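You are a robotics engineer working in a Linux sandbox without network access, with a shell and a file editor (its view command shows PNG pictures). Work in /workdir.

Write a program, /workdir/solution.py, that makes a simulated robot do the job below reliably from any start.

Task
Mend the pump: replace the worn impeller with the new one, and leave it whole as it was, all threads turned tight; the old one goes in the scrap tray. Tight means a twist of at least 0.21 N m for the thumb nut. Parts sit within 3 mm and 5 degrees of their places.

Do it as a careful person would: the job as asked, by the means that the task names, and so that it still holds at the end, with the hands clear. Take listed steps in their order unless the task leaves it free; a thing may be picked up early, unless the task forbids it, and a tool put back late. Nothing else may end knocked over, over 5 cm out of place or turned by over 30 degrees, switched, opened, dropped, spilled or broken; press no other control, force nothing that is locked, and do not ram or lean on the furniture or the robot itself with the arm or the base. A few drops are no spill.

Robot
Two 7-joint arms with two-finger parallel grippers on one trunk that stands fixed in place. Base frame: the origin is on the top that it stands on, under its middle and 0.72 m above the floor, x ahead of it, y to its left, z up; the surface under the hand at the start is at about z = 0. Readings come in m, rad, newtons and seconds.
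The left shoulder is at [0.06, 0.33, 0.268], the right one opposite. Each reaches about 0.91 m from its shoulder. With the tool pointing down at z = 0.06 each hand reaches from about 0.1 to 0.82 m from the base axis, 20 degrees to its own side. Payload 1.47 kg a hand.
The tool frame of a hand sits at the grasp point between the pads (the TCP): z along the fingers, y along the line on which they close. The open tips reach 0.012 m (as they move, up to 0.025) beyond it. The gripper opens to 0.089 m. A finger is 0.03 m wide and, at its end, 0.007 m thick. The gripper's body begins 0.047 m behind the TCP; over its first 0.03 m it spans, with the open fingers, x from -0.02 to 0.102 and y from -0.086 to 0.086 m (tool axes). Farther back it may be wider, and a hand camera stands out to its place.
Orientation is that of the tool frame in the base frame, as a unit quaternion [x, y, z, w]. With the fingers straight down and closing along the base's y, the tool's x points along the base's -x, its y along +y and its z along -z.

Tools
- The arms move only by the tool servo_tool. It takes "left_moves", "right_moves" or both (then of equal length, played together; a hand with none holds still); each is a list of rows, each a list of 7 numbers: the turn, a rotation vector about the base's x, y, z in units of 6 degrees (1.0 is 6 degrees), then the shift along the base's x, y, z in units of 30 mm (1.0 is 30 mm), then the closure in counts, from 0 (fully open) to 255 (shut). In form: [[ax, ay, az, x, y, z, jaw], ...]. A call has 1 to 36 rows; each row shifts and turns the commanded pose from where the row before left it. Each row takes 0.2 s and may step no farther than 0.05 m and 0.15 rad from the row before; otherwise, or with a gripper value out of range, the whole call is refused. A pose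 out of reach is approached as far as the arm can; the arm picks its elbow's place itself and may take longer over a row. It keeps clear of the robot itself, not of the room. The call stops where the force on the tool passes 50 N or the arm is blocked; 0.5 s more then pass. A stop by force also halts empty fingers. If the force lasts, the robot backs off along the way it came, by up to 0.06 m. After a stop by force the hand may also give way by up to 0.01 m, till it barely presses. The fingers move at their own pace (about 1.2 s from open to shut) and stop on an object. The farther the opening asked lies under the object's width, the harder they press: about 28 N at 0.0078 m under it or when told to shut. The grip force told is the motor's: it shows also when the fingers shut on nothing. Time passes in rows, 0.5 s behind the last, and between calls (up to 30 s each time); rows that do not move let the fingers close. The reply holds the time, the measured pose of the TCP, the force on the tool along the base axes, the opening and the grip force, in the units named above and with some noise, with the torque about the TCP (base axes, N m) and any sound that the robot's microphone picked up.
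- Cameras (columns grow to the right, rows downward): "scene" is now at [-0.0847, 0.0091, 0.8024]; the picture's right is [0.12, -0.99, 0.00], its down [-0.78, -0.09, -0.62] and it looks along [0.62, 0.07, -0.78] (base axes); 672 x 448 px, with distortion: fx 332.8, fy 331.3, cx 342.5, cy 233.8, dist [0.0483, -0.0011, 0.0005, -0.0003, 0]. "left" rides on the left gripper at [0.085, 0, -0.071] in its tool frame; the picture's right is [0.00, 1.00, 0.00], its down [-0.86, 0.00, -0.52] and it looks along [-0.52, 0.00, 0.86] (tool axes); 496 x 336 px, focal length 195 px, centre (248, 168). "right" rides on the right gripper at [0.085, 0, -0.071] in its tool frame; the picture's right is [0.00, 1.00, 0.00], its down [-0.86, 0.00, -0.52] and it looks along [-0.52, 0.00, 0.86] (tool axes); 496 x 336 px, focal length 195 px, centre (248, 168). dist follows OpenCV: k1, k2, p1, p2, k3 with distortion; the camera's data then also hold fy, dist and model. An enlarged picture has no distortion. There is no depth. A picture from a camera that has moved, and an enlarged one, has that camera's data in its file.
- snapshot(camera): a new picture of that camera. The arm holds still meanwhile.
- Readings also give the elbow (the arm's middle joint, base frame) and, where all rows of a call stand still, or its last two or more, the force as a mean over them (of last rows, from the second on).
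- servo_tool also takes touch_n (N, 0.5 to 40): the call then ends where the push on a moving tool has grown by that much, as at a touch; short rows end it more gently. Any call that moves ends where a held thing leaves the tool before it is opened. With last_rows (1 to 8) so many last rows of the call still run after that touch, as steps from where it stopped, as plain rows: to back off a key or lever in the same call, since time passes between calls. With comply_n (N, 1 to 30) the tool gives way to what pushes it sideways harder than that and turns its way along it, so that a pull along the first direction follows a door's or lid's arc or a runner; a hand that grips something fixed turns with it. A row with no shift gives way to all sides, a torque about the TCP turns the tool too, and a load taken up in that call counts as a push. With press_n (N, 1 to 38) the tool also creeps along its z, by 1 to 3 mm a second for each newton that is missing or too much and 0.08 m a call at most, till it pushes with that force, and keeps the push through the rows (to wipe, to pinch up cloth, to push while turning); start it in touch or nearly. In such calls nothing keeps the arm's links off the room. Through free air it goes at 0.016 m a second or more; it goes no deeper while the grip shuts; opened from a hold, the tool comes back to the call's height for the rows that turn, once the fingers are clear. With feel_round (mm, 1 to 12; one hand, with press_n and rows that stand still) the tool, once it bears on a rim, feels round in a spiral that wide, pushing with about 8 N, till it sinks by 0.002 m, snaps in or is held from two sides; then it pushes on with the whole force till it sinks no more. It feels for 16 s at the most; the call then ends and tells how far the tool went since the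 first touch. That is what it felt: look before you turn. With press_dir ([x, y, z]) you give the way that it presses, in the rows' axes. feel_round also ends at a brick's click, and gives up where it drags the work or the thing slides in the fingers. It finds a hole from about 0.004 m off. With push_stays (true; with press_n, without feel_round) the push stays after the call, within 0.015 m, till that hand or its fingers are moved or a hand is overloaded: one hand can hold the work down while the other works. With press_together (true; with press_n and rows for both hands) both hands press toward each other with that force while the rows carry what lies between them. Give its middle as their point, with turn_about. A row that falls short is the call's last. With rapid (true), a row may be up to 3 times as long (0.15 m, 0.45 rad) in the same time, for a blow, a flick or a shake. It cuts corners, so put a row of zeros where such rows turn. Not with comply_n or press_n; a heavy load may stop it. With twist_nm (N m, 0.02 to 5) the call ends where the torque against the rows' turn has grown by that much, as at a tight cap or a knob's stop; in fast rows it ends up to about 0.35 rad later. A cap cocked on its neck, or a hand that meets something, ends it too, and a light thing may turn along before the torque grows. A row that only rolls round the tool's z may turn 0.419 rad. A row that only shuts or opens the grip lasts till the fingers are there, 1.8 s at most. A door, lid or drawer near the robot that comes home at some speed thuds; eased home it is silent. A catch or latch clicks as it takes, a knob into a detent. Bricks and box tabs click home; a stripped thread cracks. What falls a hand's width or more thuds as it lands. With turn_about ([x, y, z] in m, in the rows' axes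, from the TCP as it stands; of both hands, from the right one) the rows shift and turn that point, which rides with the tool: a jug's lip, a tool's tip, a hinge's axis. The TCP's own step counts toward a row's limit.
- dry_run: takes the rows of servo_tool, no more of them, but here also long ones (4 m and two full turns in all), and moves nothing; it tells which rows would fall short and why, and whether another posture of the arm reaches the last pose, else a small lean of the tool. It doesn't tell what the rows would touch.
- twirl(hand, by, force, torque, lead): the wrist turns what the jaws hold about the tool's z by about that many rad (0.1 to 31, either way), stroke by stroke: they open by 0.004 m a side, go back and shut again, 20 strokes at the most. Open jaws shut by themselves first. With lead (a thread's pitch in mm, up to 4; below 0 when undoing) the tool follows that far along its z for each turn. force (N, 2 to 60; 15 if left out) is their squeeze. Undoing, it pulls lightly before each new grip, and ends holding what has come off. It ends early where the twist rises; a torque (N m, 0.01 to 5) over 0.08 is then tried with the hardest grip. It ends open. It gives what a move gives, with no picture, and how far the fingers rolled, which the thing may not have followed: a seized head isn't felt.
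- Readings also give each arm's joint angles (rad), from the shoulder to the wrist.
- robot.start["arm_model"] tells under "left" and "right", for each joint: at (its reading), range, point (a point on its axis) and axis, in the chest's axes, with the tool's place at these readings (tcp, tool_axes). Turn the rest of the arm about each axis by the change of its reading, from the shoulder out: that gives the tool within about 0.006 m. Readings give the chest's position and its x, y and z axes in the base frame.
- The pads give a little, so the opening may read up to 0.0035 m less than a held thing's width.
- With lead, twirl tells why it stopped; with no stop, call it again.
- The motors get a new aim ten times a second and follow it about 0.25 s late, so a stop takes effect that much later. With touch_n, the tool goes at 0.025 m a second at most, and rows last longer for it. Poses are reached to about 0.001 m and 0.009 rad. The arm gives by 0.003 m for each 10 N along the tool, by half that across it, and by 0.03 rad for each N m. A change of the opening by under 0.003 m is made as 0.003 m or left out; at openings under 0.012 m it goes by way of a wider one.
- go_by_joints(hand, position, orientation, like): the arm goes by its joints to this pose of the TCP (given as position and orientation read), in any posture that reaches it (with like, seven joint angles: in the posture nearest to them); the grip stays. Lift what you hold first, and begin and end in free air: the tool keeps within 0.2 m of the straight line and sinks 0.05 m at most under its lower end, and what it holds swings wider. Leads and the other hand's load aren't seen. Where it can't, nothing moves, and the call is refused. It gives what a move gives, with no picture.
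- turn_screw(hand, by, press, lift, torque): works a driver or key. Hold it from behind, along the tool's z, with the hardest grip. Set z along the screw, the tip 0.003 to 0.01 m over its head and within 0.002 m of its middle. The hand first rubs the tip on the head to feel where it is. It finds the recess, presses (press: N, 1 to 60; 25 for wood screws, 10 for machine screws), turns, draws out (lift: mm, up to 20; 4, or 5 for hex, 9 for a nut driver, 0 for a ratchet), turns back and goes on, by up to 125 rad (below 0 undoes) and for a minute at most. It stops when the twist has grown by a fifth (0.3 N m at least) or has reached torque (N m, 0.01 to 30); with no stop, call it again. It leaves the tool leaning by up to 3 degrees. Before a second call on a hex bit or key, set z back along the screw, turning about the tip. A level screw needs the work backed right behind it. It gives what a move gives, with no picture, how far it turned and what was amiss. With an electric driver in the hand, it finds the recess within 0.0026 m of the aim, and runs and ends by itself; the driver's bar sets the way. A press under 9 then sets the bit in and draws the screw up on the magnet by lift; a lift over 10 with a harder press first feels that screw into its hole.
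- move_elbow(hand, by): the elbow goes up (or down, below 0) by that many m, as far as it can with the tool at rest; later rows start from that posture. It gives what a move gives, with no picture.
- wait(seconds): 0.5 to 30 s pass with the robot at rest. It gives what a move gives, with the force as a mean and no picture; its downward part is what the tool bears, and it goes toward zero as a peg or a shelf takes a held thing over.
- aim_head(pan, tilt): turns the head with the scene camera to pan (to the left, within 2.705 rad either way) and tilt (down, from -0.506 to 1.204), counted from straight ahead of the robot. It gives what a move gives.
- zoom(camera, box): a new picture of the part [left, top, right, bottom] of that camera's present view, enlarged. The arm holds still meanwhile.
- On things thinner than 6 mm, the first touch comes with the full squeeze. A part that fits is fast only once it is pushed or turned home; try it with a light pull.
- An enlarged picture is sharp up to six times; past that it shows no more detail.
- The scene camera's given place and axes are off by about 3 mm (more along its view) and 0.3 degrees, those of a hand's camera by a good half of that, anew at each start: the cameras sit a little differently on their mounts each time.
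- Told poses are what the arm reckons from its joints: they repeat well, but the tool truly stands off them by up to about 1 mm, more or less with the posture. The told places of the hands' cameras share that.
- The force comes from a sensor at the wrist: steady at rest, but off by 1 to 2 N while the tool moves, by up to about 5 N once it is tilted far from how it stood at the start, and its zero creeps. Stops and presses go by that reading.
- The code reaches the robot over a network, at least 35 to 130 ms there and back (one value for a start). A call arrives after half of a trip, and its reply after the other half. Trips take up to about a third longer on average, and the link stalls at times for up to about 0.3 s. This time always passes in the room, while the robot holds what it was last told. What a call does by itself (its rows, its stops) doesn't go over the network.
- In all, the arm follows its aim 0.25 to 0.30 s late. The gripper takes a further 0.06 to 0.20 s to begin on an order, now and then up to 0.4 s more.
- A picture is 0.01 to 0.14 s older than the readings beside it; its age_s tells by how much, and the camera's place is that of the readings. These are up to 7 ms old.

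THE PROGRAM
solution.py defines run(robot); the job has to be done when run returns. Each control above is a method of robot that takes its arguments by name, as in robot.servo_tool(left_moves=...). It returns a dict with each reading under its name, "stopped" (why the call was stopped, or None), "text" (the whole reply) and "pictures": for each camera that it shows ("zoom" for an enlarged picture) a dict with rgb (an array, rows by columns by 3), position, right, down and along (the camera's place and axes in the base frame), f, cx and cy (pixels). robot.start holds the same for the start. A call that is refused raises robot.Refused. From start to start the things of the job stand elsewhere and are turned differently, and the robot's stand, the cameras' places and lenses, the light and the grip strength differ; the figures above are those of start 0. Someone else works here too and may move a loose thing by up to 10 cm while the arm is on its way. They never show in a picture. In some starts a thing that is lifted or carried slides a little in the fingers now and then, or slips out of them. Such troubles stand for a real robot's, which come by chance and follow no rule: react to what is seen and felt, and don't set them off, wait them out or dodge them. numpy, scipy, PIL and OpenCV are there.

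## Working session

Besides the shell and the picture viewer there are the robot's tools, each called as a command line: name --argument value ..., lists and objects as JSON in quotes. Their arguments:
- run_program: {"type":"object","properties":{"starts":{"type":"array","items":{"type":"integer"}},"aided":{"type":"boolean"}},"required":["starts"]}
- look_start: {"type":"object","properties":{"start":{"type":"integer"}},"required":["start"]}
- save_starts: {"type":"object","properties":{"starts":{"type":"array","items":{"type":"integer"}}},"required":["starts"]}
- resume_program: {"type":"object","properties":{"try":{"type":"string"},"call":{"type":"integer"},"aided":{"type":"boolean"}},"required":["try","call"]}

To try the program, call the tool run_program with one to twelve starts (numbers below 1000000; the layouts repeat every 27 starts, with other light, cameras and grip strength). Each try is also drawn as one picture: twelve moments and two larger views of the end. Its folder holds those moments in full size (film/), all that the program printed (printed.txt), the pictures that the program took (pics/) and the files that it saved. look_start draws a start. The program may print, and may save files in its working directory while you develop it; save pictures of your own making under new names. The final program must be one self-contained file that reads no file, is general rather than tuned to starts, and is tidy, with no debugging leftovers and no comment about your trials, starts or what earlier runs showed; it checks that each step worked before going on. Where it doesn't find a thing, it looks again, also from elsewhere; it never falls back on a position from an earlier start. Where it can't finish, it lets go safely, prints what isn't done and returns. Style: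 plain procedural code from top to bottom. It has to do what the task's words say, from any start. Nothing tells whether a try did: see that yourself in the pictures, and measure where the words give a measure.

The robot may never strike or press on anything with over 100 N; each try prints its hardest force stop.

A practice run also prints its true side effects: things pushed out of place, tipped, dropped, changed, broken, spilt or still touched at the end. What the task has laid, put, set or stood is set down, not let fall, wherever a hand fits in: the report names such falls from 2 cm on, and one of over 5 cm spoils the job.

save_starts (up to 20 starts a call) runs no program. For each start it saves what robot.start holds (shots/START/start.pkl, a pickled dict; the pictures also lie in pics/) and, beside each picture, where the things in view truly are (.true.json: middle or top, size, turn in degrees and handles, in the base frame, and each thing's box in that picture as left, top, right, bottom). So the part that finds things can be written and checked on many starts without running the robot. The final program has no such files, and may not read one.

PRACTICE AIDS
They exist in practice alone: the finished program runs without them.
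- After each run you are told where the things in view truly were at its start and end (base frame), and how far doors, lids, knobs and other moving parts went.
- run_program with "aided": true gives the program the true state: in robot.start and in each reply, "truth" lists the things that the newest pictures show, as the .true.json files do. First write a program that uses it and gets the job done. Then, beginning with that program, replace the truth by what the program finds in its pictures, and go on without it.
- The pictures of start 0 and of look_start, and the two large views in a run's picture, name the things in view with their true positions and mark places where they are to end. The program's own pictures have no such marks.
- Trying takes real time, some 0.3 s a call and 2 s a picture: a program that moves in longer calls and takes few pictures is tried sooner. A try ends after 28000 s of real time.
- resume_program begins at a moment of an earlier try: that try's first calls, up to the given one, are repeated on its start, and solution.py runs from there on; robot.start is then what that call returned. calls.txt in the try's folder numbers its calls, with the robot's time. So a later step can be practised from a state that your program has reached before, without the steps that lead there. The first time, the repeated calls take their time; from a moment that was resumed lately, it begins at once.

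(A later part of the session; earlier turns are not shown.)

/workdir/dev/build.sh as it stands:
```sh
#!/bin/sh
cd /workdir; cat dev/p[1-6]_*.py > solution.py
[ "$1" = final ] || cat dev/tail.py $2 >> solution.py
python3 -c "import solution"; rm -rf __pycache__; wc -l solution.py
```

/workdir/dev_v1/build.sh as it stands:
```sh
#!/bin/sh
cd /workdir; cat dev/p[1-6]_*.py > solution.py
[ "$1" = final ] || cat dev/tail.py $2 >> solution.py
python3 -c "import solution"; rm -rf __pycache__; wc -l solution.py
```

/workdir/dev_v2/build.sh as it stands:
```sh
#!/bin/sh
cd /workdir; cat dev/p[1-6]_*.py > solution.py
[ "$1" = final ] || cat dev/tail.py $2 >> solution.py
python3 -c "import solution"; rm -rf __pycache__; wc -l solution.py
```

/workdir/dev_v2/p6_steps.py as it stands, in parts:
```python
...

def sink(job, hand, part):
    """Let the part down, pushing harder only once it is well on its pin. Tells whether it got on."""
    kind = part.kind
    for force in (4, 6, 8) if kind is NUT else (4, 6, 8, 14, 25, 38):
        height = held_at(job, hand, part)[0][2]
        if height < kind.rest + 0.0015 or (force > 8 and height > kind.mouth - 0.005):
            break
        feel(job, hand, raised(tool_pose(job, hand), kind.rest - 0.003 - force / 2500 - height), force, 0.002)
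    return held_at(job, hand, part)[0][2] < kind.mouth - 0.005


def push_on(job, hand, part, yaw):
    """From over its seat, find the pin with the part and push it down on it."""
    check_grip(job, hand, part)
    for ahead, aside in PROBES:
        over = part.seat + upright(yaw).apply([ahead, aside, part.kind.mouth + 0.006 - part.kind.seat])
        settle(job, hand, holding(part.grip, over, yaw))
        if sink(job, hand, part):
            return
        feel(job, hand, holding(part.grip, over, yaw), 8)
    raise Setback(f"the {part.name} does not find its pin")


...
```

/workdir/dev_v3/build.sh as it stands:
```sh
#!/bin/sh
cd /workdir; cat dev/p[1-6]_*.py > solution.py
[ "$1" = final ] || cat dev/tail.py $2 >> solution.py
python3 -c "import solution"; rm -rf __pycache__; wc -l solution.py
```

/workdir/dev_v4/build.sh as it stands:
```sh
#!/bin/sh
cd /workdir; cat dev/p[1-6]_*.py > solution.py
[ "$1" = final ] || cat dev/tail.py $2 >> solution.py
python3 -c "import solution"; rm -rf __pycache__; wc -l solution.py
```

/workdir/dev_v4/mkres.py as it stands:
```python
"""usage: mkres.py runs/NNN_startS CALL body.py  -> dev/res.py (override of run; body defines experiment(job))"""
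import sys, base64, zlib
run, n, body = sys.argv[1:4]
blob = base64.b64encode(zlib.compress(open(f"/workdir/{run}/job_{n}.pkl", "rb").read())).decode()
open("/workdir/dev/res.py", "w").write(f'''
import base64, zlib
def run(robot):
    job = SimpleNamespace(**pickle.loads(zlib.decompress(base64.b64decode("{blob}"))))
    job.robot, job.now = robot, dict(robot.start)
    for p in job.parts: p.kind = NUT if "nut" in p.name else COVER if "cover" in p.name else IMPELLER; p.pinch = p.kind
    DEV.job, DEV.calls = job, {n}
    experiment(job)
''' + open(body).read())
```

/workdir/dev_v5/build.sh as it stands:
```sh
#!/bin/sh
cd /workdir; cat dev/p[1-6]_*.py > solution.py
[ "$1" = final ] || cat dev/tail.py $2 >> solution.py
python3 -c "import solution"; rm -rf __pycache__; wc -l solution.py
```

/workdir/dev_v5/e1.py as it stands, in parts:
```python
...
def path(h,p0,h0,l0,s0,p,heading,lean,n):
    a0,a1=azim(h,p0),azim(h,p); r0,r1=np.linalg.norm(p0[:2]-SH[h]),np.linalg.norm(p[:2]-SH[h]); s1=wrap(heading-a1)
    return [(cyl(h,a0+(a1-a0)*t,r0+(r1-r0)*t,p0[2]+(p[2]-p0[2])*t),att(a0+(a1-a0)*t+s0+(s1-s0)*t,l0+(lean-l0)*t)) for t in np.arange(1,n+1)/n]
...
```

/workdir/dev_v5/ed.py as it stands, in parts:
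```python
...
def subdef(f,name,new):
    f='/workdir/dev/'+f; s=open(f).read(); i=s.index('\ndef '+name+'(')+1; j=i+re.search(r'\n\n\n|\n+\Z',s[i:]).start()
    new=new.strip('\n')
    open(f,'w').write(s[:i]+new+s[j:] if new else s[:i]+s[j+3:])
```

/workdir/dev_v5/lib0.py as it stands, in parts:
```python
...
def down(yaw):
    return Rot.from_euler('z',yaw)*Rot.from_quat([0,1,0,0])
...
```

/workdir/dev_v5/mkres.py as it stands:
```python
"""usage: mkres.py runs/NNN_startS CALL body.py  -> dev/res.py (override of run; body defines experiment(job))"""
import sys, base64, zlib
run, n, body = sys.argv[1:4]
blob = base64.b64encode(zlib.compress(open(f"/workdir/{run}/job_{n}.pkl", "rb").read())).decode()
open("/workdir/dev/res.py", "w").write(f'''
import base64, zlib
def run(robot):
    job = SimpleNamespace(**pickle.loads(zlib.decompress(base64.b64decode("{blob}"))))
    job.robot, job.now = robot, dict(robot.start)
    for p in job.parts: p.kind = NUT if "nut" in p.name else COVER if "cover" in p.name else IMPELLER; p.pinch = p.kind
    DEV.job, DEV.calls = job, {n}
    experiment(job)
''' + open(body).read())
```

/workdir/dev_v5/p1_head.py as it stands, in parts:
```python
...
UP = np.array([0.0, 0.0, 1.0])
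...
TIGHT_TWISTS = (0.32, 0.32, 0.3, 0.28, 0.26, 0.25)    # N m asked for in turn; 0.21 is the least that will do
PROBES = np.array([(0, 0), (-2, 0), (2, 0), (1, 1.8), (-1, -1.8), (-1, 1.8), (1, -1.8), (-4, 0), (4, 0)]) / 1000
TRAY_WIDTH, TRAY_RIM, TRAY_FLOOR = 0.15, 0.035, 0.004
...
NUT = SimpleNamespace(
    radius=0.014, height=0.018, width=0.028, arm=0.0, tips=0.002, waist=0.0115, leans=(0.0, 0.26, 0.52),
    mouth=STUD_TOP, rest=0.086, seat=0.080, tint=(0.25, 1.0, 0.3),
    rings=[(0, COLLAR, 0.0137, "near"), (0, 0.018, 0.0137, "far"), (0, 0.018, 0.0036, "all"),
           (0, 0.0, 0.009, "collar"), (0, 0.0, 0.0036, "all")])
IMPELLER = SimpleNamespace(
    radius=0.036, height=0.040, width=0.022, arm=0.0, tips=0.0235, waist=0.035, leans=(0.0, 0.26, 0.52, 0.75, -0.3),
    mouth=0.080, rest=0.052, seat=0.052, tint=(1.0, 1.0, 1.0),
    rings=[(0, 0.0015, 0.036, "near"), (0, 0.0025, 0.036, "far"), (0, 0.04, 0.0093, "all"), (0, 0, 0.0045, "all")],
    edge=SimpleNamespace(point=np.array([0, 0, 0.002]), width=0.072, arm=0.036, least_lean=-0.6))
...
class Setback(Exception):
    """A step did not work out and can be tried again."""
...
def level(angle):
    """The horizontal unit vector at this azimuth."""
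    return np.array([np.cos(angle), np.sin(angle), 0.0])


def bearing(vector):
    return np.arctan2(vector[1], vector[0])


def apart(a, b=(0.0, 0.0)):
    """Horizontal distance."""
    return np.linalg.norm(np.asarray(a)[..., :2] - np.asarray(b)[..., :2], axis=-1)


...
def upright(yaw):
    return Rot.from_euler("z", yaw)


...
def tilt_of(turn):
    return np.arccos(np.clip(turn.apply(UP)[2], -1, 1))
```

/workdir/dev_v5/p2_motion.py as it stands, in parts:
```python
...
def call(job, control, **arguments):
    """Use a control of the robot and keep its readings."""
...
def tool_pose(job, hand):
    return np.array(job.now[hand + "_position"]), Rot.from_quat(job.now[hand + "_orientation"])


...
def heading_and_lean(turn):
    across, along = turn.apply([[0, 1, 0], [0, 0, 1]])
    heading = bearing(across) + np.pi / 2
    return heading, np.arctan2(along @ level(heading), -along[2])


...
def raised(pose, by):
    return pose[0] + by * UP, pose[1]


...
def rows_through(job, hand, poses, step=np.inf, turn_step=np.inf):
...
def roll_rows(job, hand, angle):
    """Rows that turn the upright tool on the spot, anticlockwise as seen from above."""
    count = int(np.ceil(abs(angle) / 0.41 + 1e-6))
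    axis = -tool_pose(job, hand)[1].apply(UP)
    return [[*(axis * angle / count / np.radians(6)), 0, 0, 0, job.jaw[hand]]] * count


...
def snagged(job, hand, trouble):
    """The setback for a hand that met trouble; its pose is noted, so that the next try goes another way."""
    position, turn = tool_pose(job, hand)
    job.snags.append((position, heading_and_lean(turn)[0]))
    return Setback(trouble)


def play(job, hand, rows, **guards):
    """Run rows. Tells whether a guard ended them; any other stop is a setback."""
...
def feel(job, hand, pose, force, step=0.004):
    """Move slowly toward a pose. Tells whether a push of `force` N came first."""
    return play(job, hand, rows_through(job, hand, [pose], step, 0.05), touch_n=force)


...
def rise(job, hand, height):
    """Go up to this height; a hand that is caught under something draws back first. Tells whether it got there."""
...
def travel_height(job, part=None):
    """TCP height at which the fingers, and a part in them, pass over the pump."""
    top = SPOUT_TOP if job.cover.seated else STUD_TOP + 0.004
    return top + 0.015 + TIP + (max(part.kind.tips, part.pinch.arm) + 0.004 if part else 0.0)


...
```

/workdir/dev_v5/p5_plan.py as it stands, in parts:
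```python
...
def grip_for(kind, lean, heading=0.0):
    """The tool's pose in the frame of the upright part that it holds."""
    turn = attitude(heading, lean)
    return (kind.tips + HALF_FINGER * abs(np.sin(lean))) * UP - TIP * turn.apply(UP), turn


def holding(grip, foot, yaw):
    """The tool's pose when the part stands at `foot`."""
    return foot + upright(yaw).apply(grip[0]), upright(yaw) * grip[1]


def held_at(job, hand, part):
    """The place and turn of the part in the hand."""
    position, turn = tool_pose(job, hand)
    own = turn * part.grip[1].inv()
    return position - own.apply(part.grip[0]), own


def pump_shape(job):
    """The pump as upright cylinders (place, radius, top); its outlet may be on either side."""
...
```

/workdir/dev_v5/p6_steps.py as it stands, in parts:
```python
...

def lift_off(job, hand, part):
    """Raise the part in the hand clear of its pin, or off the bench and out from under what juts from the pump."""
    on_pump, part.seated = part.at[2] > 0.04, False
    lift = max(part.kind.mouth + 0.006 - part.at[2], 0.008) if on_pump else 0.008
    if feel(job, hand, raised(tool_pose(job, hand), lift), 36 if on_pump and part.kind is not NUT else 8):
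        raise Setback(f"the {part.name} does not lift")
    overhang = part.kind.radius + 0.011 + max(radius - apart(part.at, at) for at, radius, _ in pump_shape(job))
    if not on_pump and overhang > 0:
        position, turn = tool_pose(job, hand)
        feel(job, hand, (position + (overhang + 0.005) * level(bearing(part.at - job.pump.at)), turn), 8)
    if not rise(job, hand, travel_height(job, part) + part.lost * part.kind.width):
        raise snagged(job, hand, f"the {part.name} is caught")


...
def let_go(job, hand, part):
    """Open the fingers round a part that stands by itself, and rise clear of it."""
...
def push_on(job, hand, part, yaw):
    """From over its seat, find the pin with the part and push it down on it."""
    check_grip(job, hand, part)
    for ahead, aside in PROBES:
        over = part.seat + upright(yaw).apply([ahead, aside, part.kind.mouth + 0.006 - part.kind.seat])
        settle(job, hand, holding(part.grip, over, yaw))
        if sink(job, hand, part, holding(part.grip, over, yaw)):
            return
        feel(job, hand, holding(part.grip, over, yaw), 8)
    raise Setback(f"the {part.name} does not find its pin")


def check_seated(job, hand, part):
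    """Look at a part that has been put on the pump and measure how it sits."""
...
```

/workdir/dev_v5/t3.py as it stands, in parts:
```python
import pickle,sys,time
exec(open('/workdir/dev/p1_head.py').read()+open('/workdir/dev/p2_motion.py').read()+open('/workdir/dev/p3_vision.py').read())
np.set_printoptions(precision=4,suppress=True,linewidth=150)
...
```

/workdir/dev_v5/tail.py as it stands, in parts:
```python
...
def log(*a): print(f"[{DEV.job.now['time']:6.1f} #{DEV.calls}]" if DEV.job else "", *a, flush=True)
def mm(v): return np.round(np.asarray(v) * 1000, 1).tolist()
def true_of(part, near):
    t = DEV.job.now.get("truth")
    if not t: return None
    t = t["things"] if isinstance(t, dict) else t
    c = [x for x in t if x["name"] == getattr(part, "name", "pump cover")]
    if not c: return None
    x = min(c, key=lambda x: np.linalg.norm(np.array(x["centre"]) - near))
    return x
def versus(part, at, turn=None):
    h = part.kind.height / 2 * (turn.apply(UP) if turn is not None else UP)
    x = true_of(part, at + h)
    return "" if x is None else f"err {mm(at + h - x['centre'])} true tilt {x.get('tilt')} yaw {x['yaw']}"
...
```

```bash
cd /workdir; grep -v "dry:" runs/042_start303/log.txt | grep -v -E "   (stop|note)" | cut -c1-260
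```

```text
[ 414.6 #253] == refit new impeller dry runs 0
[ 414.6 #255]   choose_grasp ('new impeller', ('left', [-0.26, 0.0]))
[ 416.7 #257]   look new impeller v001 at [703.5, 90.2, 0.0] moved [-0.7, 1.9] share 0.85 err [0.5, 0.2, 0.0] true tilt 0 yaw -43.0
[ 437.4 #269]   held new impeller v002 slid [-0.2, 1.1, 0.0] [0. 0.] share 0.75 err [-0.1, 0.6, 0.1] true tilt 0 yaw -43.0
[ 443.0 #271] touch 4 tcp [550.6, 60.1, 100.9] thinks 52.1 true ([0.55, 0.06, 0.072], 0, [0.052, 0.092]) F [0.1, -0.1, 0.1] M [-0.04, 0.1, 0.0] 0.022 28.0
[ 444.2 #272] touch 6 tcp [550.6, 60.0, 100.9] thinks 52.1 true ([0.55, 0.06, 0.072], 0, [0.052, 0.092]) F [0.5, 0.1, 0.0] M [-0.02, 0.11, 0.0] 0.022 27.6
[ 445.6 #273] touch 8 tcp [550.6, 60.0, 100.9] thinks 52.1 true ([0.55, 0.06, 0.072], 0, [0.052, 0.092]) F [0.4, 0.2, 0.1] M [-0.03, 0.09, 0.0] 0.022 27.6
[ 447.8 #274] press 10 tcp [550.7, 59.8, 100.8] thinks 52.0 true ([0.55, 0.06, 0.072], 0, [0.052, 0.092]) F [-4.4, 2.7, 9.1] M [0.07, 0.17, 0.08] 0.022 27.8
[ 450.0 #275] press 14 tcp [550.7, 59.8, 100.8] thinks 52.0 true ([0.55, 0.06, 0.072], 0, [0.052, 0.092]) F [-7.2, 4.0, 14.2] M [0.07, 0.26, -0.02] 0.022 27.6
[ 452.2 #276] press 18 tcp [550.8, 59.8, 100.7] thinks 51.9 true ([0.55, 0.06, 0.072], 0, [0.052, 0.092]) F [-9.0, 5.0, 17.6] M [0.12, 0.31, 0.01] 0.022 28.5
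[ 454.4 #277] press 22 tcp [552.9, 59.3, 95.6] thinks 46.8 true ([0.55, 0.06, 0.072], 0, [0.052, 0.092]) F [-5.7, 3.3, 18.9] M [0.1, 0.25, -0.02] 0.022 27.8
[ 456.6 #278] press 26 tcp [553.9, 58.8, 91.9] thinks 43.1 true ([0.55, 0.06, 0.072], 0, [0.052, 0.092]) F [-8.4, 4.2, 27.0] M [0.12, 0.37, 0.0] 0.022 28.1
[ 458.8 #279] press 30 tcp [554.0, 58.8, 91.9] thinks 43.1 true ([0.55, 0.06, 0.072], 0, [0.052, 0.092]) F [-10.3, 5.0, 30.6] M [0.14, 0.45, 0.0] 0.022 27.5
[ 461.0 #280] press 34 tcp [554.0, 58.8, 91.9] thinks 43.1 true ([0.55, 0.06, 0.072], 0, [0.052, 0.092]) F [-10.8, 5.4, 32.6] M [0.13, 0.67, 0.0] 0.022 28.1
[ 463.2 #281] press 38 tcp [554.0, 58.8, 91.9] thinks 43.1 true ([0.55, 0.06, 0.072], 0, [0.052, 0.092]) F [-13.3, 6.6, 37.0] M [0.12, 0.52, 0.04] 0.022 28.2
[ 463.2 #281] bow: [0.204, 0.221, 0.5051]
right_position: [-0.0857, -0.6496, 0.4614]
right_orientation: [-0.54, 0.841, -0.001, 0.0]
right_contact_force: [0.0, -0.1, 0.0]
right_mean force: [0.02, -0.08, 0.0]
right_moment: [0.02, -0.01, 0.01]
right_gripper_width: 0.0888
right_grip_force: 0.0
right_joint angles: [-1.365, -0.379, -0.449, 1.689, -0.164, 1.792, 0.178]
right_elbow: [0.0251, -0.2719, 0.5579]
left joints allow a turn about the tool's z of: [3.84, -3.316]
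chest position: [-0.0, -0.0001, 0.268]
chest axes: [[1.0, 0.0, 0.0007], [0.0, 1.0, 0.0001], [-0.0007, -0.0001, 1.0]]
head pan, tilt: [0.031, 0.819]
[ 464.7 #282] after tcp [554.0, 58.8, 91.8] thinks 43.0 true ([0.55, 0.06, 0.072], 0, [0.052, 0.092]) F [-13.1, 6.7, 37.1] M [0.06, 0.56, 0.02] 0.022 28.4
[ 464.7 #282]   push_on ('new impeller', 'off seat', [3.1, -1.8, -9.0], [-13.1, 6.7, 37.1])
Setback: the fingers caught on the new impeller
The result False
```

```bash
cd /workdir; cat > /tmp/b.py <<'E'
def show(job, hand, part, tag):
    at = tool_pose(job, hand)[0]; x = true_of(part, at - 0.03 * UP)
    log(tag, "tcp", mm(at), np.degrees(tilt_of(tool_pose(job, hand)[1])).round(2), "true", x and (x["centre"], x["tilt"], x["foot_top_z"]), "F", job.now[hand + "_contact_force"], "M", job.now[hand + "_moment"], job.now[hand + "_gripper_width"])
def experiment(job):
    hand, part = "left", job.new
    job.jaw[hand] = 255.0
    call(job, "snapshot", camera=hand); show(job, hand, part, "start")
    for angle in (0.25, -0.5, 0.25):
        r = call(job, "servo_tool", **{hand + "_moves": np.array(roll_rows(job, hand, angle / 4) * 4).tolist()}, press_n=5)
        show(job, hand, part, f"twist {angle}")
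    call(job, "wait", seconds=1.0); show(job, hand, part, "after")
E
python3 dev/mkres.py runs/041_start303 253 /tmp/b.py; dev/build.sh x dev/res.py
```

```text
1789 solution.py
```

resume_program --try "041_start303" --call 272 --aided true

```text
start 303: the program ran to its end; ended at 448 s after 5 calls; force stops 0; side effects: tp impeller is still touched; picture: runs/043_start303/film.png
truly, at the start (base frame, m): new impeller middle [0.703, 0.09, 0.02], turned -43.0 degrees; pump cover middle [0.55, 0.06, 0.09], turned 180.0 degrees; thumb nut middle [0.618, 0.06, 0.089], turned 180.0 degrees; thumb nut middle [0.482, 0.06, 0.089], turned 180.0 degrees; worn impeller middle [0.55, 0.06, 0.072], turned 180.0 degrees; scrap top [0.77, -0.06, 0.004], turned 180.0 degrees; leaflet middle [0.649, -0.278, 0.133], turned -179.0 degrees
truly, at the end (base frame, m): new impeller middle [0.55, 0.06, 0.072], turned -43.0 degrees; pump cover middle [0.429, 0.246, 0.018], turned 180.0 degrees; thumb nut middle [0.625, 0.2, 0.009], turned -128.0 degrees; thumb nut middle [0.399, 0.019, 0.009], turned 9.0 degrees; worn impeller middle [0.775, -0.06, 0.024], turned -162.0 degrees; scrap top [0.77, -0.06, 0.004], turned 180.0 degrees; scrap tray middle [0.77, -0.06, 0.018], turned 180.0 degrees; leaflet middle [0.649, -0.278, 0.133], turned -179.0 degrees
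```

```bash
cd /workdir; d=$(ls -d runs/*_start303 | tail -1); echo $d; grep -v "dry:" $d/log.txt | grep -v -E "   (stop|note)" | cut -c1-260
```

```text
runs/043_start303
[ 442.5 #254] start tcp [550.2, 59.8, 107.5] 179.74 true ([0.55, 0.06, 0.08], 0, [0.06, 0.1]) F [0.2, 0.1, 0.3] M [0.01, 0.06, 0.0] 0.022
[ 444.0 #255] twist 0.25 tcp [550.7, 60.2, 100.1] 179.64 true ([0.55, 0.06, 0.072], 0, [0.052, 0.093]) F [0.2, -0.2, -0.6] M [0.0, 0.08, 0.0] 0.022
[ 445.4 #256] twist -0.5 tcp [550.7, 59.6, 99.5] 179.68 true ([0.55, 0.06, 0.072], 0, [0.052, 0.092]) F [-1.6, -0.3, 4.6] M [0.05, 0.09, 0.06] 0.022
[ 446.8 #257] twist 0.25 tcp [550.7, 59.7, 99.3] 179.74 true ([0.55, 0.06, 0.072], 0, [0.052, 0.092]) F [-2.0, -0.5, 4.7] M [0.09, 0.09, -0.02] 0.022
[ 448.3 #258] after tcp [550.7, 59.8, 99.2] 179.64 true ([0.55, 0.06, 0.072], 0, [0.052, 0.092]) F [-2.2, -0.5, 4.8] M [0.14, 0.1, -0.06] 0.022
```

```bash
cd /workdir; grep -E "stop|note" runs/043_start303/log.txt | cut -c1-300; for d in runs/0{22,29,31,33,36,37,41}_start*; do f=$d/log.txt; [ -f $f ] || continue; r=$(grep -v "dry:" $f | sed -n '/== refit pump/,/== refit thumb/p' | grep -E "touch_n': (6|8|14|25|38)\}" | sed "s/.*touch_n': \([0-9]*\)}[^[]*\[\([^]]*\)\].*/\1:\2/" | awk -F'[:,]' '{printf "%s@%s ", $1, $4}'); [ -n "$r" ] && echo "${d#runs/} $r"; done; grep -c "touch_n': 36" runs/0{22,29,31,33,36,37,41}_start*/log.txt | grep -v ":0"; grep -h "touch_n': 36" runs/0{22,29,31,33,36,37,41}_start*/log.txt | cut -c1-230
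```

```text
041_start300 6@ 110.5 
runs/022_start118/log.txt:1
runs/022_start126/log.txt:1
runs/041_start303/log.txt:1
runs/041_start308/log.txt:1
[ 346.0 #193]    stop {'touch_n': 36} stopped in row 9 (left hand): the held thing left the tool; the commanded pose is now the measured one [539.1, 72.8, 135.3] [-0.1, 0.6, -1.4] -0.02 0.0 
[ 337.5 #193]    stop {'touch_n': 36} stopped in row 9 (left hand): the held thing left the tool; the commanded pose is now the measured one [439.5, 68.1, 135.3] [1.3, 0.3, -1.1] -0.1 0.0 
[ 345.5 #211]    stop {'touch_n': 36}  [548.2, 69.1, 128.7] [2.9, 0.0, 11.8] -0.05 0.022 
[ 314.8 #200]    stop {'touch_n': 36} stopped in row 8 (right hand): the held thing left the tool; the commanded pose is now the measured one [190.7, 1.1, 138.5] [-0.1, 0.2, 0.2] -0.02 0.0008 
```

```bash
cd /workdir; python3 - <<'E'
import sys; sys.path.insert(0,'/workdir/dev'); from ed import *
sub('p1_head.py','''PROBES = np.array(''','''PUSHES = (6, 12, 18, 36)     # N, tried in turn on a part that binds on its pin
PROBES = np.array(''')
subdef('p6_steps.py','lift_off','''
def work_along(job, hand, part, force):
    """Turn a part that binds on its pin to and fro, while pulling it up or, with a force below 0, pushing it down."""
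    position, turn = tool_pose(job, hand)
    angles = (0.15 if part.kind is IMPELLER else 0.005) * np.sin(np.arange(1, 13) * np.pi / 6)
    poses = [(part.seat + upright(angle).apply(position - part.seat), upright(angle) * turn) for angle in angles]
    play(job, hand, rows_through(job, hand, poses), press_n=abs(force), press_dir=[0, 0, int(np.sign(force))])


def lift_off(job, hand, part):
    """Raise the part in the hand clear of its pin, or off the bench and out from under what juts from the pump."""
    pulls = list(PUSHES) if part.seated and part.kind is not NUT else []
    on_pump, part.seated = part.at[2] > 0.04, False
    clear = tool_pose(job, hand)[0][2] + max(on_pump * (part.kind.mouth + 0.006 - part.at[2]), 0.008)
    while feel(job, hand, raised(tool_pose(job, hand), max(clear - tool_pose(job, hand)[0][2], 0.002)), 8):
        if not pulls:
            raise Setback(f"the {part.name} does not lift")
        work_along(job, hand, part, pulls.pop(0))
    overhang = part.kind.radius + 0.011 + max(radius - apart(part.at, at) for at, radius, _ in pump_shape(job))
    if not on_pump and overhang > 0:
        position, turn = tool_pose(job, hand)
        feel(job, hand, (position + (overhang + 0.005) * level(bearing(part.at - job.pump.at)), turn), 8)
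    if not rise(job, hand, travel_height(job, part) + part.lost * part.kind.width):
        raise snagged(job, hand, f"the {part.name} is caught")
''')
subdef('p6_steps.py','sink','''
def sink(job, hand, part):
    """Let the part down, pushing harder only once it is on its pin. Tells whether it got on."""
    def height():
        return held_at(job, hand, part)[0][2]

    kind = part.kind
    for force in (4, 6, 8):
        if height() > kind.rest + 0.0015:
            depth = height() - kind.rest + 0.003 + force / 2500     # the arm gives a little under the push
            feel(job, hand, raised(tool_pose(job, hand), -depth), force, 0.002)
    for force in PUSHES:
        if kind is not NUT and kind.rest + 0.0015 < height() < kind.mouth - 0.005:
            work_along(job, hand, part, -force)
    return height() < kind.mouth - 0.005
''')
sub('p6_steps.py','if sink(job, hand, part, holding(part.grip, over, yaw)):','if sink(job, hand, part):')
E
cat > /tmp/b.py <<'E'
def experiment(job):
    for p in job.parts: p.grip = p.grip or grip_for(p.kind, 0.0)
    hand, part = "left", job.worn
    job.hand, job.jaw[hand] = hand, 255.0
    position, turn = tool_pose(job, hand)
    part.yaw = heading_and_lean(turn)[0]; own = upright(part.yaw).inv()
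    part.grip, job.held = (own.apply(position - part.at) * [1, 0, 1], own * turn), part
    call(job, "snapshot", camera=hand)
    log("start", mm(position), job.now[hand + "_gripper_width"], job.now[hand + "_contact_force"], versus(part, held_at(job, hand, part)[0]))
    lift_off(job, hand, part)
    log("end", mm(tool_pose(job, hand)[0]), versus(part, *held_at(job, hand, part)))
E
python3 dev/mkres.py runs/041_start303 200 /tmp/b.py; dev/build.sh x dev/res.py; ls runs/022_start118/job_* runs/022_start126/job_*
```

```text
1803 solution.py
runs/022_start118/job_0.pkl
runs/022_start118/job_100.pkl
runs/022_start118/job_161.pkl
runs/022_start118/job_178.pkl
runs/022_start118/job_283.pkl
runs/022_start118/job_312.pkl
runs/022_start118/job_335.pkl
runs/022_start118/job_40.pkl
runs/022_start118/job_405.pkl
runs/022_start118/job_482.pkl
runs/022_start118/job_7.pkl
runs/022_start126/job_0.pkl
runs/022_start126/job_100.pkl
runs/022_start126/job_160.pkl
runs/022_start126/job_179.pkl
runs/022_start126/job_252.pkl
runs/022_start126/job_276.pkl
runs/022_start126/job_323.pkl
runs/022_start126/job_39.pkl
runs/022_start126/job_390.pkl
runs/022_start126/job_455.pkl
runs/022_start126/job_7.pkl
```

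resume_program --try "041_start303" --call 210 --aided true

```text
start 303: the program ran to its end; ended at 351 s after 6 calls; force stops 0; side effects: tp worn is still touched; picture: runs/044_start303/film.png
truly, at the start (base frame, m): new impeller middle [0.703, 0.09, 0.02], turned -43.0 degrees; pump cover middle [0.55, 0.06, 0.09], turned 180.0 degrees; thumb nut middle [0.618, 0.06, 0.089], turned 180.0 degrees; thumb nut middle [0.482, 0.06, 0.089], turned 180.0 degrees; worn impeller middle [0.55, 0.06, 0.072], turned 180.0 degrees; scrap top [0.77, -0.06, 0.004], turned 180.0 degrees; leaflet middle [0.649, -0.278, 0.133], turned -179.0 degrees
truly, at the end (base frame, m): new impeller middle [0.703, 0.09, 0.02], turned -43.0 degrees; pump cover middle [0.429, 0.246, 0.018], turned 180.0 degrees; thumb nut middle [0.625, 0.2, 0.009], turned -128.0 degrees; thumb nut middle [0.399, 0.019, 0.009], turned 9.0 degrees; worn impeller middle [0.551, 0.061, 0.135], turned 180.0 degrees; scrap top [0.77, -0.06, 0.004], turned 180.0 degrees; scrap tray middle [0.77, -0.06, 0.018], turned 180.0 degrees; leaflet middle [0.649, -0.278, 0.133], turned -179.0 degrees
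```

resume_program --try "022_start118" --call 192 --aided true

```text
start 118: the program ran to its end; ended at 354 s after 8 calls; force stops 0; side effects: tp worn is still touched; picture: runs/045_start118/film.png
truly, at the start (base frame, m): new impeller middle [0.752, 0.2, 0.02], turned -113.0 degrees; pump cover middle [0.55, 0.06, 0.09], turned 180.0 degrees; thumb nut middle [0.618, 0.06, 0.089], turned 180.0 degrees; thumb nut middle [0.482, 0.06, 0.089], turned 180.0 degrees; scrap top [0.77, -0.06, 0.004], turned 180.0 degrees; leaflet middle [0.662, -0.273, 0.133], turned 179.0 degrees
truly, at the end (base frame, m): new impeller middle [0.752, 0.2, 0.02], turned -113.0 degrees; pump cover middle [0.428, 0.245, 0.018], turned 179.0 degrees; thumb nut middle [0.626, 0.201, 0.009], turned -151.0 degrees; thumb nut middle [0.398, 0.034, 0.009], turned -27.0 degrees; worn impeller middle [0.551, 0.061, 0.135], turned -180.0 degrees; scrap top [0.77, -0.06, 0.004], turned 180.0 degrees; scrap tray middle [0.77, -0.06, 0.018], turned 180.0 degrees; leaflet middle [0.662, -0.273, 0.133], turned 179.0 degrees
```

```bash
cd /workdir; for d in $(ls -d runs/04[4-9]*); do echo $d; grep -v "dry:" $d/log.txt | cut -c1-260; done
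```

```text
runs/044_start303
[ 342.9 #201] start [541.4, 68.2, 104.3] 0.022 [-1.6, -1.8, 0.2] err [-0.1, -0.3, 0.0] true tilt 0 yaw 180.0
[ 344.2 #202]    stop {'touch_n': 8}  [541.5, 68.2, 104.4] [-2.5, -0.5, 1.1] -0.07 0.022 
[ 351.0 #206] end [542.7, 69.6, 166.8] err [0.2, -0.1, -0.4] true tilt 0 yaw 180.0
runs/045_start118
[ 343.8 #201] start [538.7, 71.0, 104.1] 0.022 [-1.4, 0.2, -0.7] err [-0.1, -0.3, 0.0] true tilt 0 yaw 180.0
[ 345.0 #202]    stop {'touch_n': 8}  [538.6, 71.2, 104.2] [-1.1, 0.6, -0.9] -0.01 0.022 
[ 349.2 #204]    stop {'touch_n': 8}  [539.6, 71.3, 120.2] [-0.5, 0.0, 2.5] -0.06 0.022 
[ 354.5 #208] end [539.7, 72.3, 166.8] err [-0.3, 0.0, -0.4] true tilt 1 yaw -180.0
```

```bash
cd /workdir; grep -v "dry:" runs/022_start114/log.txt | sed -n '/== refit new/,/push_on/p' | head -9 | cut -c1-160; cat > /tmp/b.py <<'E'
def experiment(job):
    for p in job.parts: p.grip = p.grip or grip_for(p.kind, 0.0)
    hand, part = "left", job.new
    job.hand, job.jaw[hand] = hand, 255.0
    position, turn = tool_pose(job, hand)
    part.grip, job.held = grip_for(IMPELLER, 0.0), part
    call(job, "snapshot", camera=hand)
    log("start", mm(position), versus(part, held_at(job, hand, part)[0]))
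    log("sink", sink(job, hand, part), mm(held_at(job, hand, part)[0]), job.now[hand + "_contact_force"], versus(part, *held_at(job, hand, part)))
    let_go(job, hand, part); check_seated(job, hand, part)
E
python3 dev/mkres.py runs/041_start303 253 /tmp/b.py; dev/build.sh x dev/res.py
```

```text
[ 371.2 #209] == refit new impeller dry runs 22
[ 372.8 #212]   choose_grasp ('new impeller', ('left', [-0.26, 0.0]))
[ 375.5 #214]   look new impeller v015 at [703.7, 89.5, 0.0] moved [2.9, 0.6] share 0.92 
[ 390.7 #224]   held new impeller v016 slid [1.2, -0.2, 0.0] [0. 0.] share 0.92 
[ 394.4 #226]    stop {'touch_n': 4}  [550.6, 60.1, 120.5] [0.3, 0.1, 0.2] -0.01 0.0221 
[ 395.7 #227]    stop {'touch_n': 6}  [550.8, 60.5, 117.3] [2.9, -1.1, -4.6] 0.0 0.0221 
[ 397.4 #228]    stop {'touch_n': 8}  [550.9, 60.5, 117.3] [0.6, 0.2, 0.2] -0.01 0.0221 
[ 399.6 #229]    stop {'touch_n': 14}  [552.5, 59.7, 113.3] [2.9, -0.2, -1.1] -0.02 0.0221 
[ 403.1 #230]    stop {'touch_n': 25}  [554.2, 59.5, 105.2] [0.3, 0.1, -0.3] -0.02 0.0221 
1802 solution.py
```

resume_program --try "041_start303" --call 272 --aided true

```text
start 303: the program ran to its end; ended at 456 s after 10 calls; force stops 0; side effects: none; picture: runs/046_start303/film.png
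truly, at the start (base frame, m): new impeller middle [0.703, 0.09, 0.02], turned -43.0 degrees; pump cover middle [0.55, 0.06, 0.09], turned 180.0 degrees; thumb nut middle [0.618, 0.06, 0.089], turned 180.0 degrees; thumb nut middle [0.482, 0.06, 0.089], turned 180.0 degrees; worn impeller middle [0.55, 0.06, 0.072], turned 180.0 degrees; scrap top [0.77, -0.06, 0.004], turned 180.0 degrees; leaflet middle [0.649, -0.278, 0.133], turned -179.0 degrees
truly, at the end (base frame, m): new impeller middle [0.55, 0.06, 0.072], turned -41.0 degrees; pump cover middle [0.429, 0.246, 0.018], turned 180.0 degrees; thumb nut middle [0.625, 0.2, 0.009], turned -128.0 degrees; thumb nut middle [0.399, 0.019, 0.009], turned 9.0 degrees; worn impeller middle [0.775, -0.06, 0.024], turned -162.0 degrees; scrap top [0.77, -0.06, 0.004], turned 180.0 degrees; scrap tray middle [0.77, -0.06, 0.018], turned 180.0 degrees; leaflet middle [0.649, -0.278, 0.133], turned -179.0 degrees
```

resume_program --try "022_start114" --call 226 --aided true

```text
start 114: the program ran to its end; ended at 410 s after 11 calls; force stops 0; side effects: none; picture: runs/047_start114/film.png
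truly, at the start (base frame, m): new impeller middle [0.703, 0.09, 0.02], turned -43.0 degrees; pump cover middle [0.55, 0.06, 0.09], turned -180.0 degrees; thumb nut middle [0.618, 0.06, 0.089], turned -180.0 degrees; thumb nut middle [0.482, 0.06, 0.089], turned -180.0 degrees; scrap top [0.77, -0.06, 0.004], turned -180.0 degrees; leaflet middle [0.649, -0.278, 0.133], turned -179.0 degrees
truly, at the end (base frame, m): new impeller middle [0.55, 0.06, 0.072], turned -43.0 degrees; pump cover middle [0.46, 0.26, 0.018], turned -180.0 degrees; thumb nut middle [0.625, 0.2, 0.009], turned -127.0 degrees; thumb nut middle [0.4, 0.035, 0.009], turned 16.0 degrees; worn impeller middle [0.774, -0.065, 0.024], turned -165.0 degrees; scrap top [0.77, -0.06, 0.004], turned 180.0 degrees; scrap tray middle [0.77, -0.06, 0.018], turned 180.0 degrees; leaflet middle [0.649, -0.278, 0.133], turned -179.0 degrees
```

```bash
cd /workdir; for d in $(ls -d runs/04[6-9]*); do echo $d; grep -v "dry:" $d/log.txt | cut -c1-260; done
```

```text
runs/046_start303
[ 442.5 #254] start [550.2, 59.8, 107.5] err [0.4, -0.3, -1.0] true tilt 0 yaw -43.0
[ 443.7 #255]    stop {'touch_n': 4}  [550.3, 59.8, 107.5] [0.6, 0.0, 0.3] 0.0 0.022 
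[ 445.0 #256]    stop {'touch_n': 6}  [550.3, 59.8, 107.5] [0.7, 0.0, 0.3] 0.0 0.022 
[ 446.4 #257]    stop {'touch_n': 8}  [550.3, 59.8, 107.5] [0.8, -0.2, 0.1] 0.0 0.022 
[ 449.4 #258] sink True [550.9, 59.8, 50.7] [-2.8, 0.9, 5.5] err [0.8, -0.1, -1.3] true tilt 0 yaw -41.0
[ 453.2 #260]   let_go ('new impeller', [550.9, 59.8, 50.7])
[ 456.0 #263]   seated? v001 [551.1, 60.6, 53.5] share 0.95
runs/047_start114
[ 394.4 #254] start [550.8, 60.2, 120.3] err [0.8, -0.1, -0.2] true tilt 0 yaw -43.0
[ 395.7 #255]    stop {'touch_n': 4}  [550.8, 60.2, 120.3] [0.2, 0.0, 0.2] 0.0 0.0221 
[ 397.0 #256]    stop {'touch_n': 6}  [550.6, 60.2, 116.8] [3.5, -1.1, -6.0] -0.01 0.0221 
[ 398.8 #257]    stop {'touch_n': 8}  [550.7, 60.3, 116.7] [0.4, 0.1, 0.1] 0.0 0.0221 
[ 401.8 #258] sink True [551.2, 59.8, 52.4] [-1.9, 1.1, 3.9] err [1.2, -0.1, 0.4] true tilt 0 yaw -43.0
[ 405.7 #260]   let_go ('new impeller', [551.2, 59.8, 52.4])
[ 408.3 #262]    elbow left [169.1, 217.0, 521.0] -> [188.9, 254.0, 525.1] 1.3s None
[ 410.0 #264]   seated? v001 [550.3, 59.6, 51.9] share 0.85
```

```bash
cd /workdir; dev/build.sh; awk 'length>120 {print FILENAME": "FNR": "length}' dev/p*.py; rm -rf dev_v5; cp -r dev dev_v5
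```

```text
1784 solution.py
```

run_program --starts '[325,332,333,334,336,339,340,341,342,343,345,346]'

```text
start 325: the program ran to its end; ended at 760 s after 434 calls; force stops 0; side effects: none; picture: runs/048_start325/film.png
truly, at the start (base frame, m): new impeller middle [0.393, -0.076, 0.02], turned 152.0 degrees; pump cover middle [0.45, 0.06, 0.09], turned 180.0 degrees; thumb nut middle [0.518, 0.06, 0.089], turned 180.0 degrees; thumb nut middle [0.382, 0.06, 0.089], turned 180.0 degrees; worn impeller middle [0.45, 0.06, 0.072], turned 180.0 degrees; scrap top [0.67, -0.06, 0.004], turned 180.0 degrees; leaflet middle [0.603, -0.284, 0.133], turned -176.0 degrees; scrap tray middle [0.67, -0.06, 0.018], turned 180.0 degrees
truly, at the end (base frame, m): pump cover middle [0.45, 0.061, 0.09], turned 180.0 degrees; thumb nut middle [0.518, 0.06, 0.089], turned -150.0 degrees; thumb nut middle [0.382, 0.06, 0.089], turned -13.0 degrees; worn impeller middle [0.676, -0.061, 0.024], turned 180.0 degrees; scrap top [0.67, -0.06, 0.004], turned 180.0 degrees
759.6 The pump is mended.

start 332: the program ran to its end; ended at 808 s after 481 calls; force stops 0; side effects: none; picture: runs/048_start332/film.png
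truly, at the start (base frame, m): new impeller middle [0.564, 0.085, 0.02], turned 78.0 degrees; pump cover middle [0.45, 0.06, 0.09], turned 180.0 degrees; thumb nut middle [0.518, 0.06, 0.089], turned 180.0 degrees; thumb nut middle [0.382, 0.06, 0.089], turned 180.0 degrees; worn impeller middle [0.45, 0.06, 0.072], turned 180.0 degrees; scrap top [0.67, -0.06, 0.004], turned 180.0 degrees; leaflet middle [0.586, -0.284, 0.133], turned 179.0 degrees; scrap tray middle [0.67, -0.06, 0.018], turned 180.0 degrees
truly, at the end (base frame, m): new impeller middle [0.45, 0.06, 0.072], turned 74.0 degrees; pump cover middle [0.45, 0.059, 0.09], turned 180.0 degrees; thumb nut middle [0.518, 0.06, 0.089], turned -58.0 degrees; thumb nut middle [0.382, 0.06, 0.089], turned -11.0 degrees; worn impeller middle [0.674, -0.063, 0.024], turned 180.0 degrees; scrap top [0.67, -0.06, 0.004], turned 180.0 degrees
808.2 The pump is mended.

start 333: the program ran to its end; ended at 762 s after 461 calls; force stops 0; side effects: none; picture: runs/048_start333/film.png
truly, at the start (base frame, m): new impeller middle [0.449, 0.201, 0.02], turned -109.0 degrees; pump cover middle [0.45, 0.06, 0.09], turned 180.0 degrees; thumb nut middle [0.518, 0.06, 0.089], turned 180.0 degrees; thumb nut middle [0.382, 0.06, 0.089], turned 180.0 degrees; worn impeller middle [0.45, 0.06, 0.072], turned 180.0 degrees; scrap top [0.675, 0.078, 0.004], turned -145.0 degrees; leaflet middle [0.696, -0.217, 0.133], turned -180.0 degrees
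truly, at the end (base frame, m): new impeller middle [0.45, 0.06, 0.072], turned -108.0 degrees; pump cover middle [0.45, 0.06, 0.09], turned 180.0 degrees; thumb nut middle [0.518, 0.06, 0.089], turned -148.0 degrees; thumb nut middle [0.382, 0.06, 0.089], turned -13.0 degrees; worn impeller middle [0.675, 0.074, 0.024], turned 180.0 degrees; scrap top [0.675, 0.078, 0.004], turned -145.0 degrees
380.3 Setback: the fingers missed the new impeller
761.6 The pump is mended.

start 334: the program ran to its end; ended at 990 s after 577 calls; force stops 0; side effects: none; picture: runs/048_start334/film.png
truly, at the start (base frame, m): new impeller middle [0.752, 0.2, 0.02], turned -113.0 degrees; pump cover middle [0.55, 0.06, 0.09], turned 180.0 degrees; thumb nut middle [0.618, 0.06, 0.089], turned 180.0 degrees; thumb nut middle [0.482, 0.06, 0.089], turned 180.0 degrees; scrap top [0.77, -0.06, 0.004], turned 180.0 degrees; leaflet middle [0.662, -0.273, 0.133], turned 179.0 degrees
truly, at the end (base frame, m): new impeller middle [0.55, 0.06, 0.072], turned -114.0 degrees; pump cover middle [0.549, 0.06, 0.09], turned 180.0 degrees; thumb nut middle [0.618, 0.06, 0.089], turned -158.0 degrees; thumb nut middle [0.482, 0.06, 0.089], turned 64.0 degrees; worn impeller middle [0.774, -0.061, 0.024], turned -164.0 degrees; scrap top [0.77, -0.06, 0.004], turned 180.0 degrees
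183.8 Setback: the thumb nut slipped out of the fingers
359.6 Setback: the fingers missed the thumb nut
990.0 The pump is mended.

start 336: the program ran to its end; ended at 803 s after 475 calls; force stops 0; side effects: none; picture: runs/048_start336/film.png
truly, at the start (base frame, m): new impeller middle [0.648, 0.181, 0.02], turned -134.0 degrees; pump cover middle [0.45, 0.06, 0.09], turned 180.0 degrees; thumb nut middle [0.518, 0.06, 0.089], turned 180.0 degrees; thumb nut middle [0.382, 0.06, 0.089], turned 180.0 degrees; worn impeller middle [0.45, 0.06, 0.072], turned 180.0 degrees; scrap top [0.67, -0.06, 0.004], turned 180.0 degrees; leaflet middle [0.626, -0.265, 0.133], turned -179.0 degrees
truly, at the end (base frame, m): new impeller middle [0.45, 0.06, 0.072], turned -134.0 degrees; pump cover middle [0.451, 0.06, 0.09], turned 180.0 degrees; thumb nut middle [0.518, 0.06, 0.089], turned 3.0 degrees; thumb nut middle [0.382, 0.06, 0.089], turned -10.0 degrees; worn impeller middle [0.675, -0.064, 0.024], turned -180.0 degrees; scrap top [0.67, -0.06, 0.004], turned 180.0 degrees
802.7 The pump is mended.

start 339: the program ran to its end; ended at 792 s after 443 calls; force stops 0; side effects: none; picture: runs/048_start339/film.png
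truly, at the start (base frame, m): new impeller middle [0.603, -0.256, 0.02], turned -64.0 degrees; pump cover middle [0.361, -0.205, 0.09], turned 135.0 degrees; thumb nut middle [0.409, -0.253, 0.089], turned 135.0 degrees; thumb nut middle [0.313, -0.157, 0.089], turned 135.0 degrees; worn impeller middle [0.361, -0.205, 0.072], turned 135.0 degrees; scrap top [0.431, -0.445, 0.004], turned 135.0 degrees; leaflet middle [0.271, -0.59, 0.133], turned 140.0 degrees; scrap tray middle [0.431, -0.445, 0.018], turned 135.0 degrees
truly, at the end (base frame, m): new impeller middle [0.361, -0.205, 0.072], turned -65.0 degrees; pump cover middle [0.361, -0.205, 0.09], turned 135.0 degrees; thumb nut middle [0.409, -0.253, 0.089], turned 166.0 degrees; thumb nut middle [0.313, -0.157, 0.089], turned -70.0 degrees; worn impeller middle [0.435, -0.44, 0.024], turned 135.0 degrees; scrap top [0.431, -0.445, 0.004], turned 135.0 degrees
791.6 The pump is mended.

start 340: the program ran to its end; ended at 870 s after 503 calls; force stops 0; side effects: none; picture: runs/048_start340/film.png
truly, at the start (base frame, m): new impeller middle [0.345, 0.191, 0.02], turned -59.0 degrees; pump cover middle [0.35, 0.06, 0.09], turned 180.0 degrees; thumb nut middle [0.418, 0.06, 0.089], turned 180.0 degrees; thumb nut middle [0.282, 0.06, 0.089], turned 180.0 degrees; worn impeller middle [0.35, 0.06, 0.072], turned 180.0 degrees; scrap top [0.57, -0.06, 0.004], turned 180.0 degrees; leaflet middle [0.571, -0.28, 0.133], turned -175.0 degrees; scrap tray middle [0.57, -0.06, 0.018], turned 180.0 degrees
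truly, at the end (base frame, m): new impeller middle [0.35, 0.06, 0.072], turned -58.0 degrees; pump cover middle [0.35, 0.061, 0.09], turned 180.0 degrees; thumb nut middle [0.418, 0.06, 0.089], turned 73.0 degrees; thumb nut middle [0.282, 0.06, 0.089], turned 30.0 degrees; worn impeller middle [0.571, -0.056, 0.024], turned 179.0 degrees; scrap top [0.57, -0.06, 0.004], turned 180.0 degrees
869.7 The pump is mended.

start 341: the program ran to its end; ended at 839 s after 484 calls; force stops 0; side effects: none; picture: runs/048_start341/film.png
truly, at the start (base frame, m): new impeller middle [0.315, -0.102, 0.02], turned 174.0 degrees; pump cover middle [0.35, 0.06, 0.09], turned 180.0 degrees; thumb nut middle [0.418, 0.06, 0.089], turned 180.0 degrees; thumb nut middle [0.282, 0.06, 0.089], turned 180.0 degrees; worn impeller middle [0.35, 0.06, 0.072], turned 180.0 degrees; scrap top [0.57, -0.06, 0.004], turned 180.0 degrees; leaflet middle [0.56, -0.288, 0.133], turned -176.0 degrees; scrap tray middle [0.57, -0.06, 0.018], turned 180.0 degrees
truly, at the end (base frame, m): new impeller middle [0.35, 0.06, 0.072], turned 174.0 degrees; pump cover middle [0.35, 0.059, 0.09], turned -180.0 degrees; thumb nut middle [0.418, 0.06, 0.089], turned 36.0 degrees; thumb nut middle [0.282, 0.06, 0.089], turned -167.0 degrees; worn impeller middle [0.571, -0.055, 0.024], turned 180.0 degrees; scrap top [0.57, -0.06, 0.004], turned 180.0 degrees
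426.3 Setback: the pump cover slipped out of the fingers
839.2 The pump is mended.

start 342: the program ran to its end; ended at 802 s after 454 calls; force stops 0; side effects: none; picture: runs/048_start342/film.png
truly, at the start (base frame, m): new impeller middle [0.637, 0.093, 0.02], turned -25.0 degrees; pump cover middle [0.45, 0.06, 0.09], turned 180.0 degrees; thumb nut middle [0.518, 0.06, 0.089], turned 180.0 degrees; thumb nut middle [0.382, 0.06, 0.089], turned 180.0 degrees; worn impeller middle [0.45, 0.06, 0.072], turned 180.0 degrees; scrap top [0.67, -0.06, 0.004], turned 180.0 degrees; leaflet middle [0.637, -0.287, 0.133], turned -178.0 degrees
truly, at the end (base frame, m): new impeller middle [0.45, 0.06, 0.072], turned -25.0 degrees; pump cover middle [0.45, 0.059, 0.09], turned 180.0 degrees; thumb nut middle [0.518, 0.06, 0.089], turned -144.0 degrees; thumb nut middle [0.382, 0.06, 0.089], turned -53.0 degrees; worn impeller middle [0.676, -0.065, 0.024], turned -180.0 degrees; scrap top [0.67, -0.06, 0.004], turned 180.0 degrees
802.3 The pump is mended.

start 343: the program ran to its end; ended at 1123 s after 628 calls; force stops 0; side effects: none; picture: runs/048_start343/film.png
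truly, at the start (base frame, m): new impeller middle [0.55, 0.164, 0.02], turned -124.0 degrees; pump cover middle [0.55, 0.06, 0.09], turned 180.0 degrees; thumb nut middle [0.618, 0.06, 0.089], turned 180.0 degrees; thumb nut middle [0.482, 0.06, 0.089], turned 180.0 degrees; scrap top [0.751, 0.001, 0.004], turned 161.0 degrees; leaflet middle [0.632, -0.218, 0.133], turned -179.0 degrees
truly, at the end (base frame, m): pump cover middle [0.55, 0.061, 0.09], turned 180.0 degrees; thumb nut middle [0.618, 0.06, 0.089], turned 40.0 degrees; thumb nut middle [0.482, 0.06, 0.089], turned -143.0 degrees; worn impeller middle [0.756, -0.001, 0.024], turned -170.0 degrees; scrap top [0.751, 0.001, 0.004], turned 161.0 degrees
47.1 Setback: the right camera's views of the pump do not agree
305.8 Setback: the thumb nut slipped out of the fingers
351.6 Setback: the left hand fell short
1123.2 The pump is mended.

start 345: the program ran to its end; ended at 765 s after 436 calls; force stops 0; side effects: none; picture: runs/048_start345/film.png
truly, at the start (base frame, m): new impeller middle [0.431, 0.082, 0.02], turned 108.0 degrees; pump cover middle [0.55, 0.06, 0.09], turned -180.0 degrees; thumb nut middle [0.618, 0.06, 0.089], turned -180.0 degrees; thumb nut middle [0.482, 0.06, 0.089], turned -180.0 degrees; scrap top [0.77, -0.06, 0.004], turned -180.0 degrees
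truly, at the end (base frame, m): pump cover middle [0.55, 0.061, 0.09], turned -180.0 degrees; thumb nut middle [0.618, 0.06, 0.089], turned -155.0 degrees; thumb nut middle [0.482, 0.06, 0.089], turned -7.0 degrees; worn impeller middle [0.775, -0.061, 0.024], turned -164.0 degrees; scrap top [0.77, -0.06, 0.004], turned 180.0 degrees
765.2 The pump is mended.

start 346: the program ran to its end; ended at 749 s after 456 calls; force stops 0; side effects: none; picture: runs/048_start346/film.png
truly, at the start (base frame, m): new impeller middle [0.575, 0.288, 0.02], turned 80.0 degrees; pump cover middle [0.5, 0.06, 0.09], turned -180.0 degrees; thumb nut middle [0.568, 0.06, 0.089], turned -180.0 degrees; thumb nut middle [0.432, 0.06, 0.089], turned -180.0 degrees; worn impeller middle [0.5, 0.06, 0.072], turned -180.0 degrees; scrap top [0.687, 0.021, 0.004], turned 42.0 degrees; leaflet middle [0.695, -0.258, 0.133], turned -176.0 degrees; scrap tray middle [0.687, 0.021, 0.018], turned 42.0 degrees
truly, at the end (base frame, m): new impeller middle [0.5, 0.06, 0.072], turned 87.0 degrees; pump cover middle [0.5, 0.06, 0.09], turned -180.0 degrees; thumb nut middle [0.568, 0.06, 0.089], turned -156.0 degrees; thumb nut middle [0.432, 0.06, 0.089], turned 6.0 degrees; worn impeller middle [0.695, 0.019, 0.024], turned 180.0 degrees; scrap top [0.687, 0.021, 0.004], turned 42.0 degrees
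748.8 The pump is mended.
```

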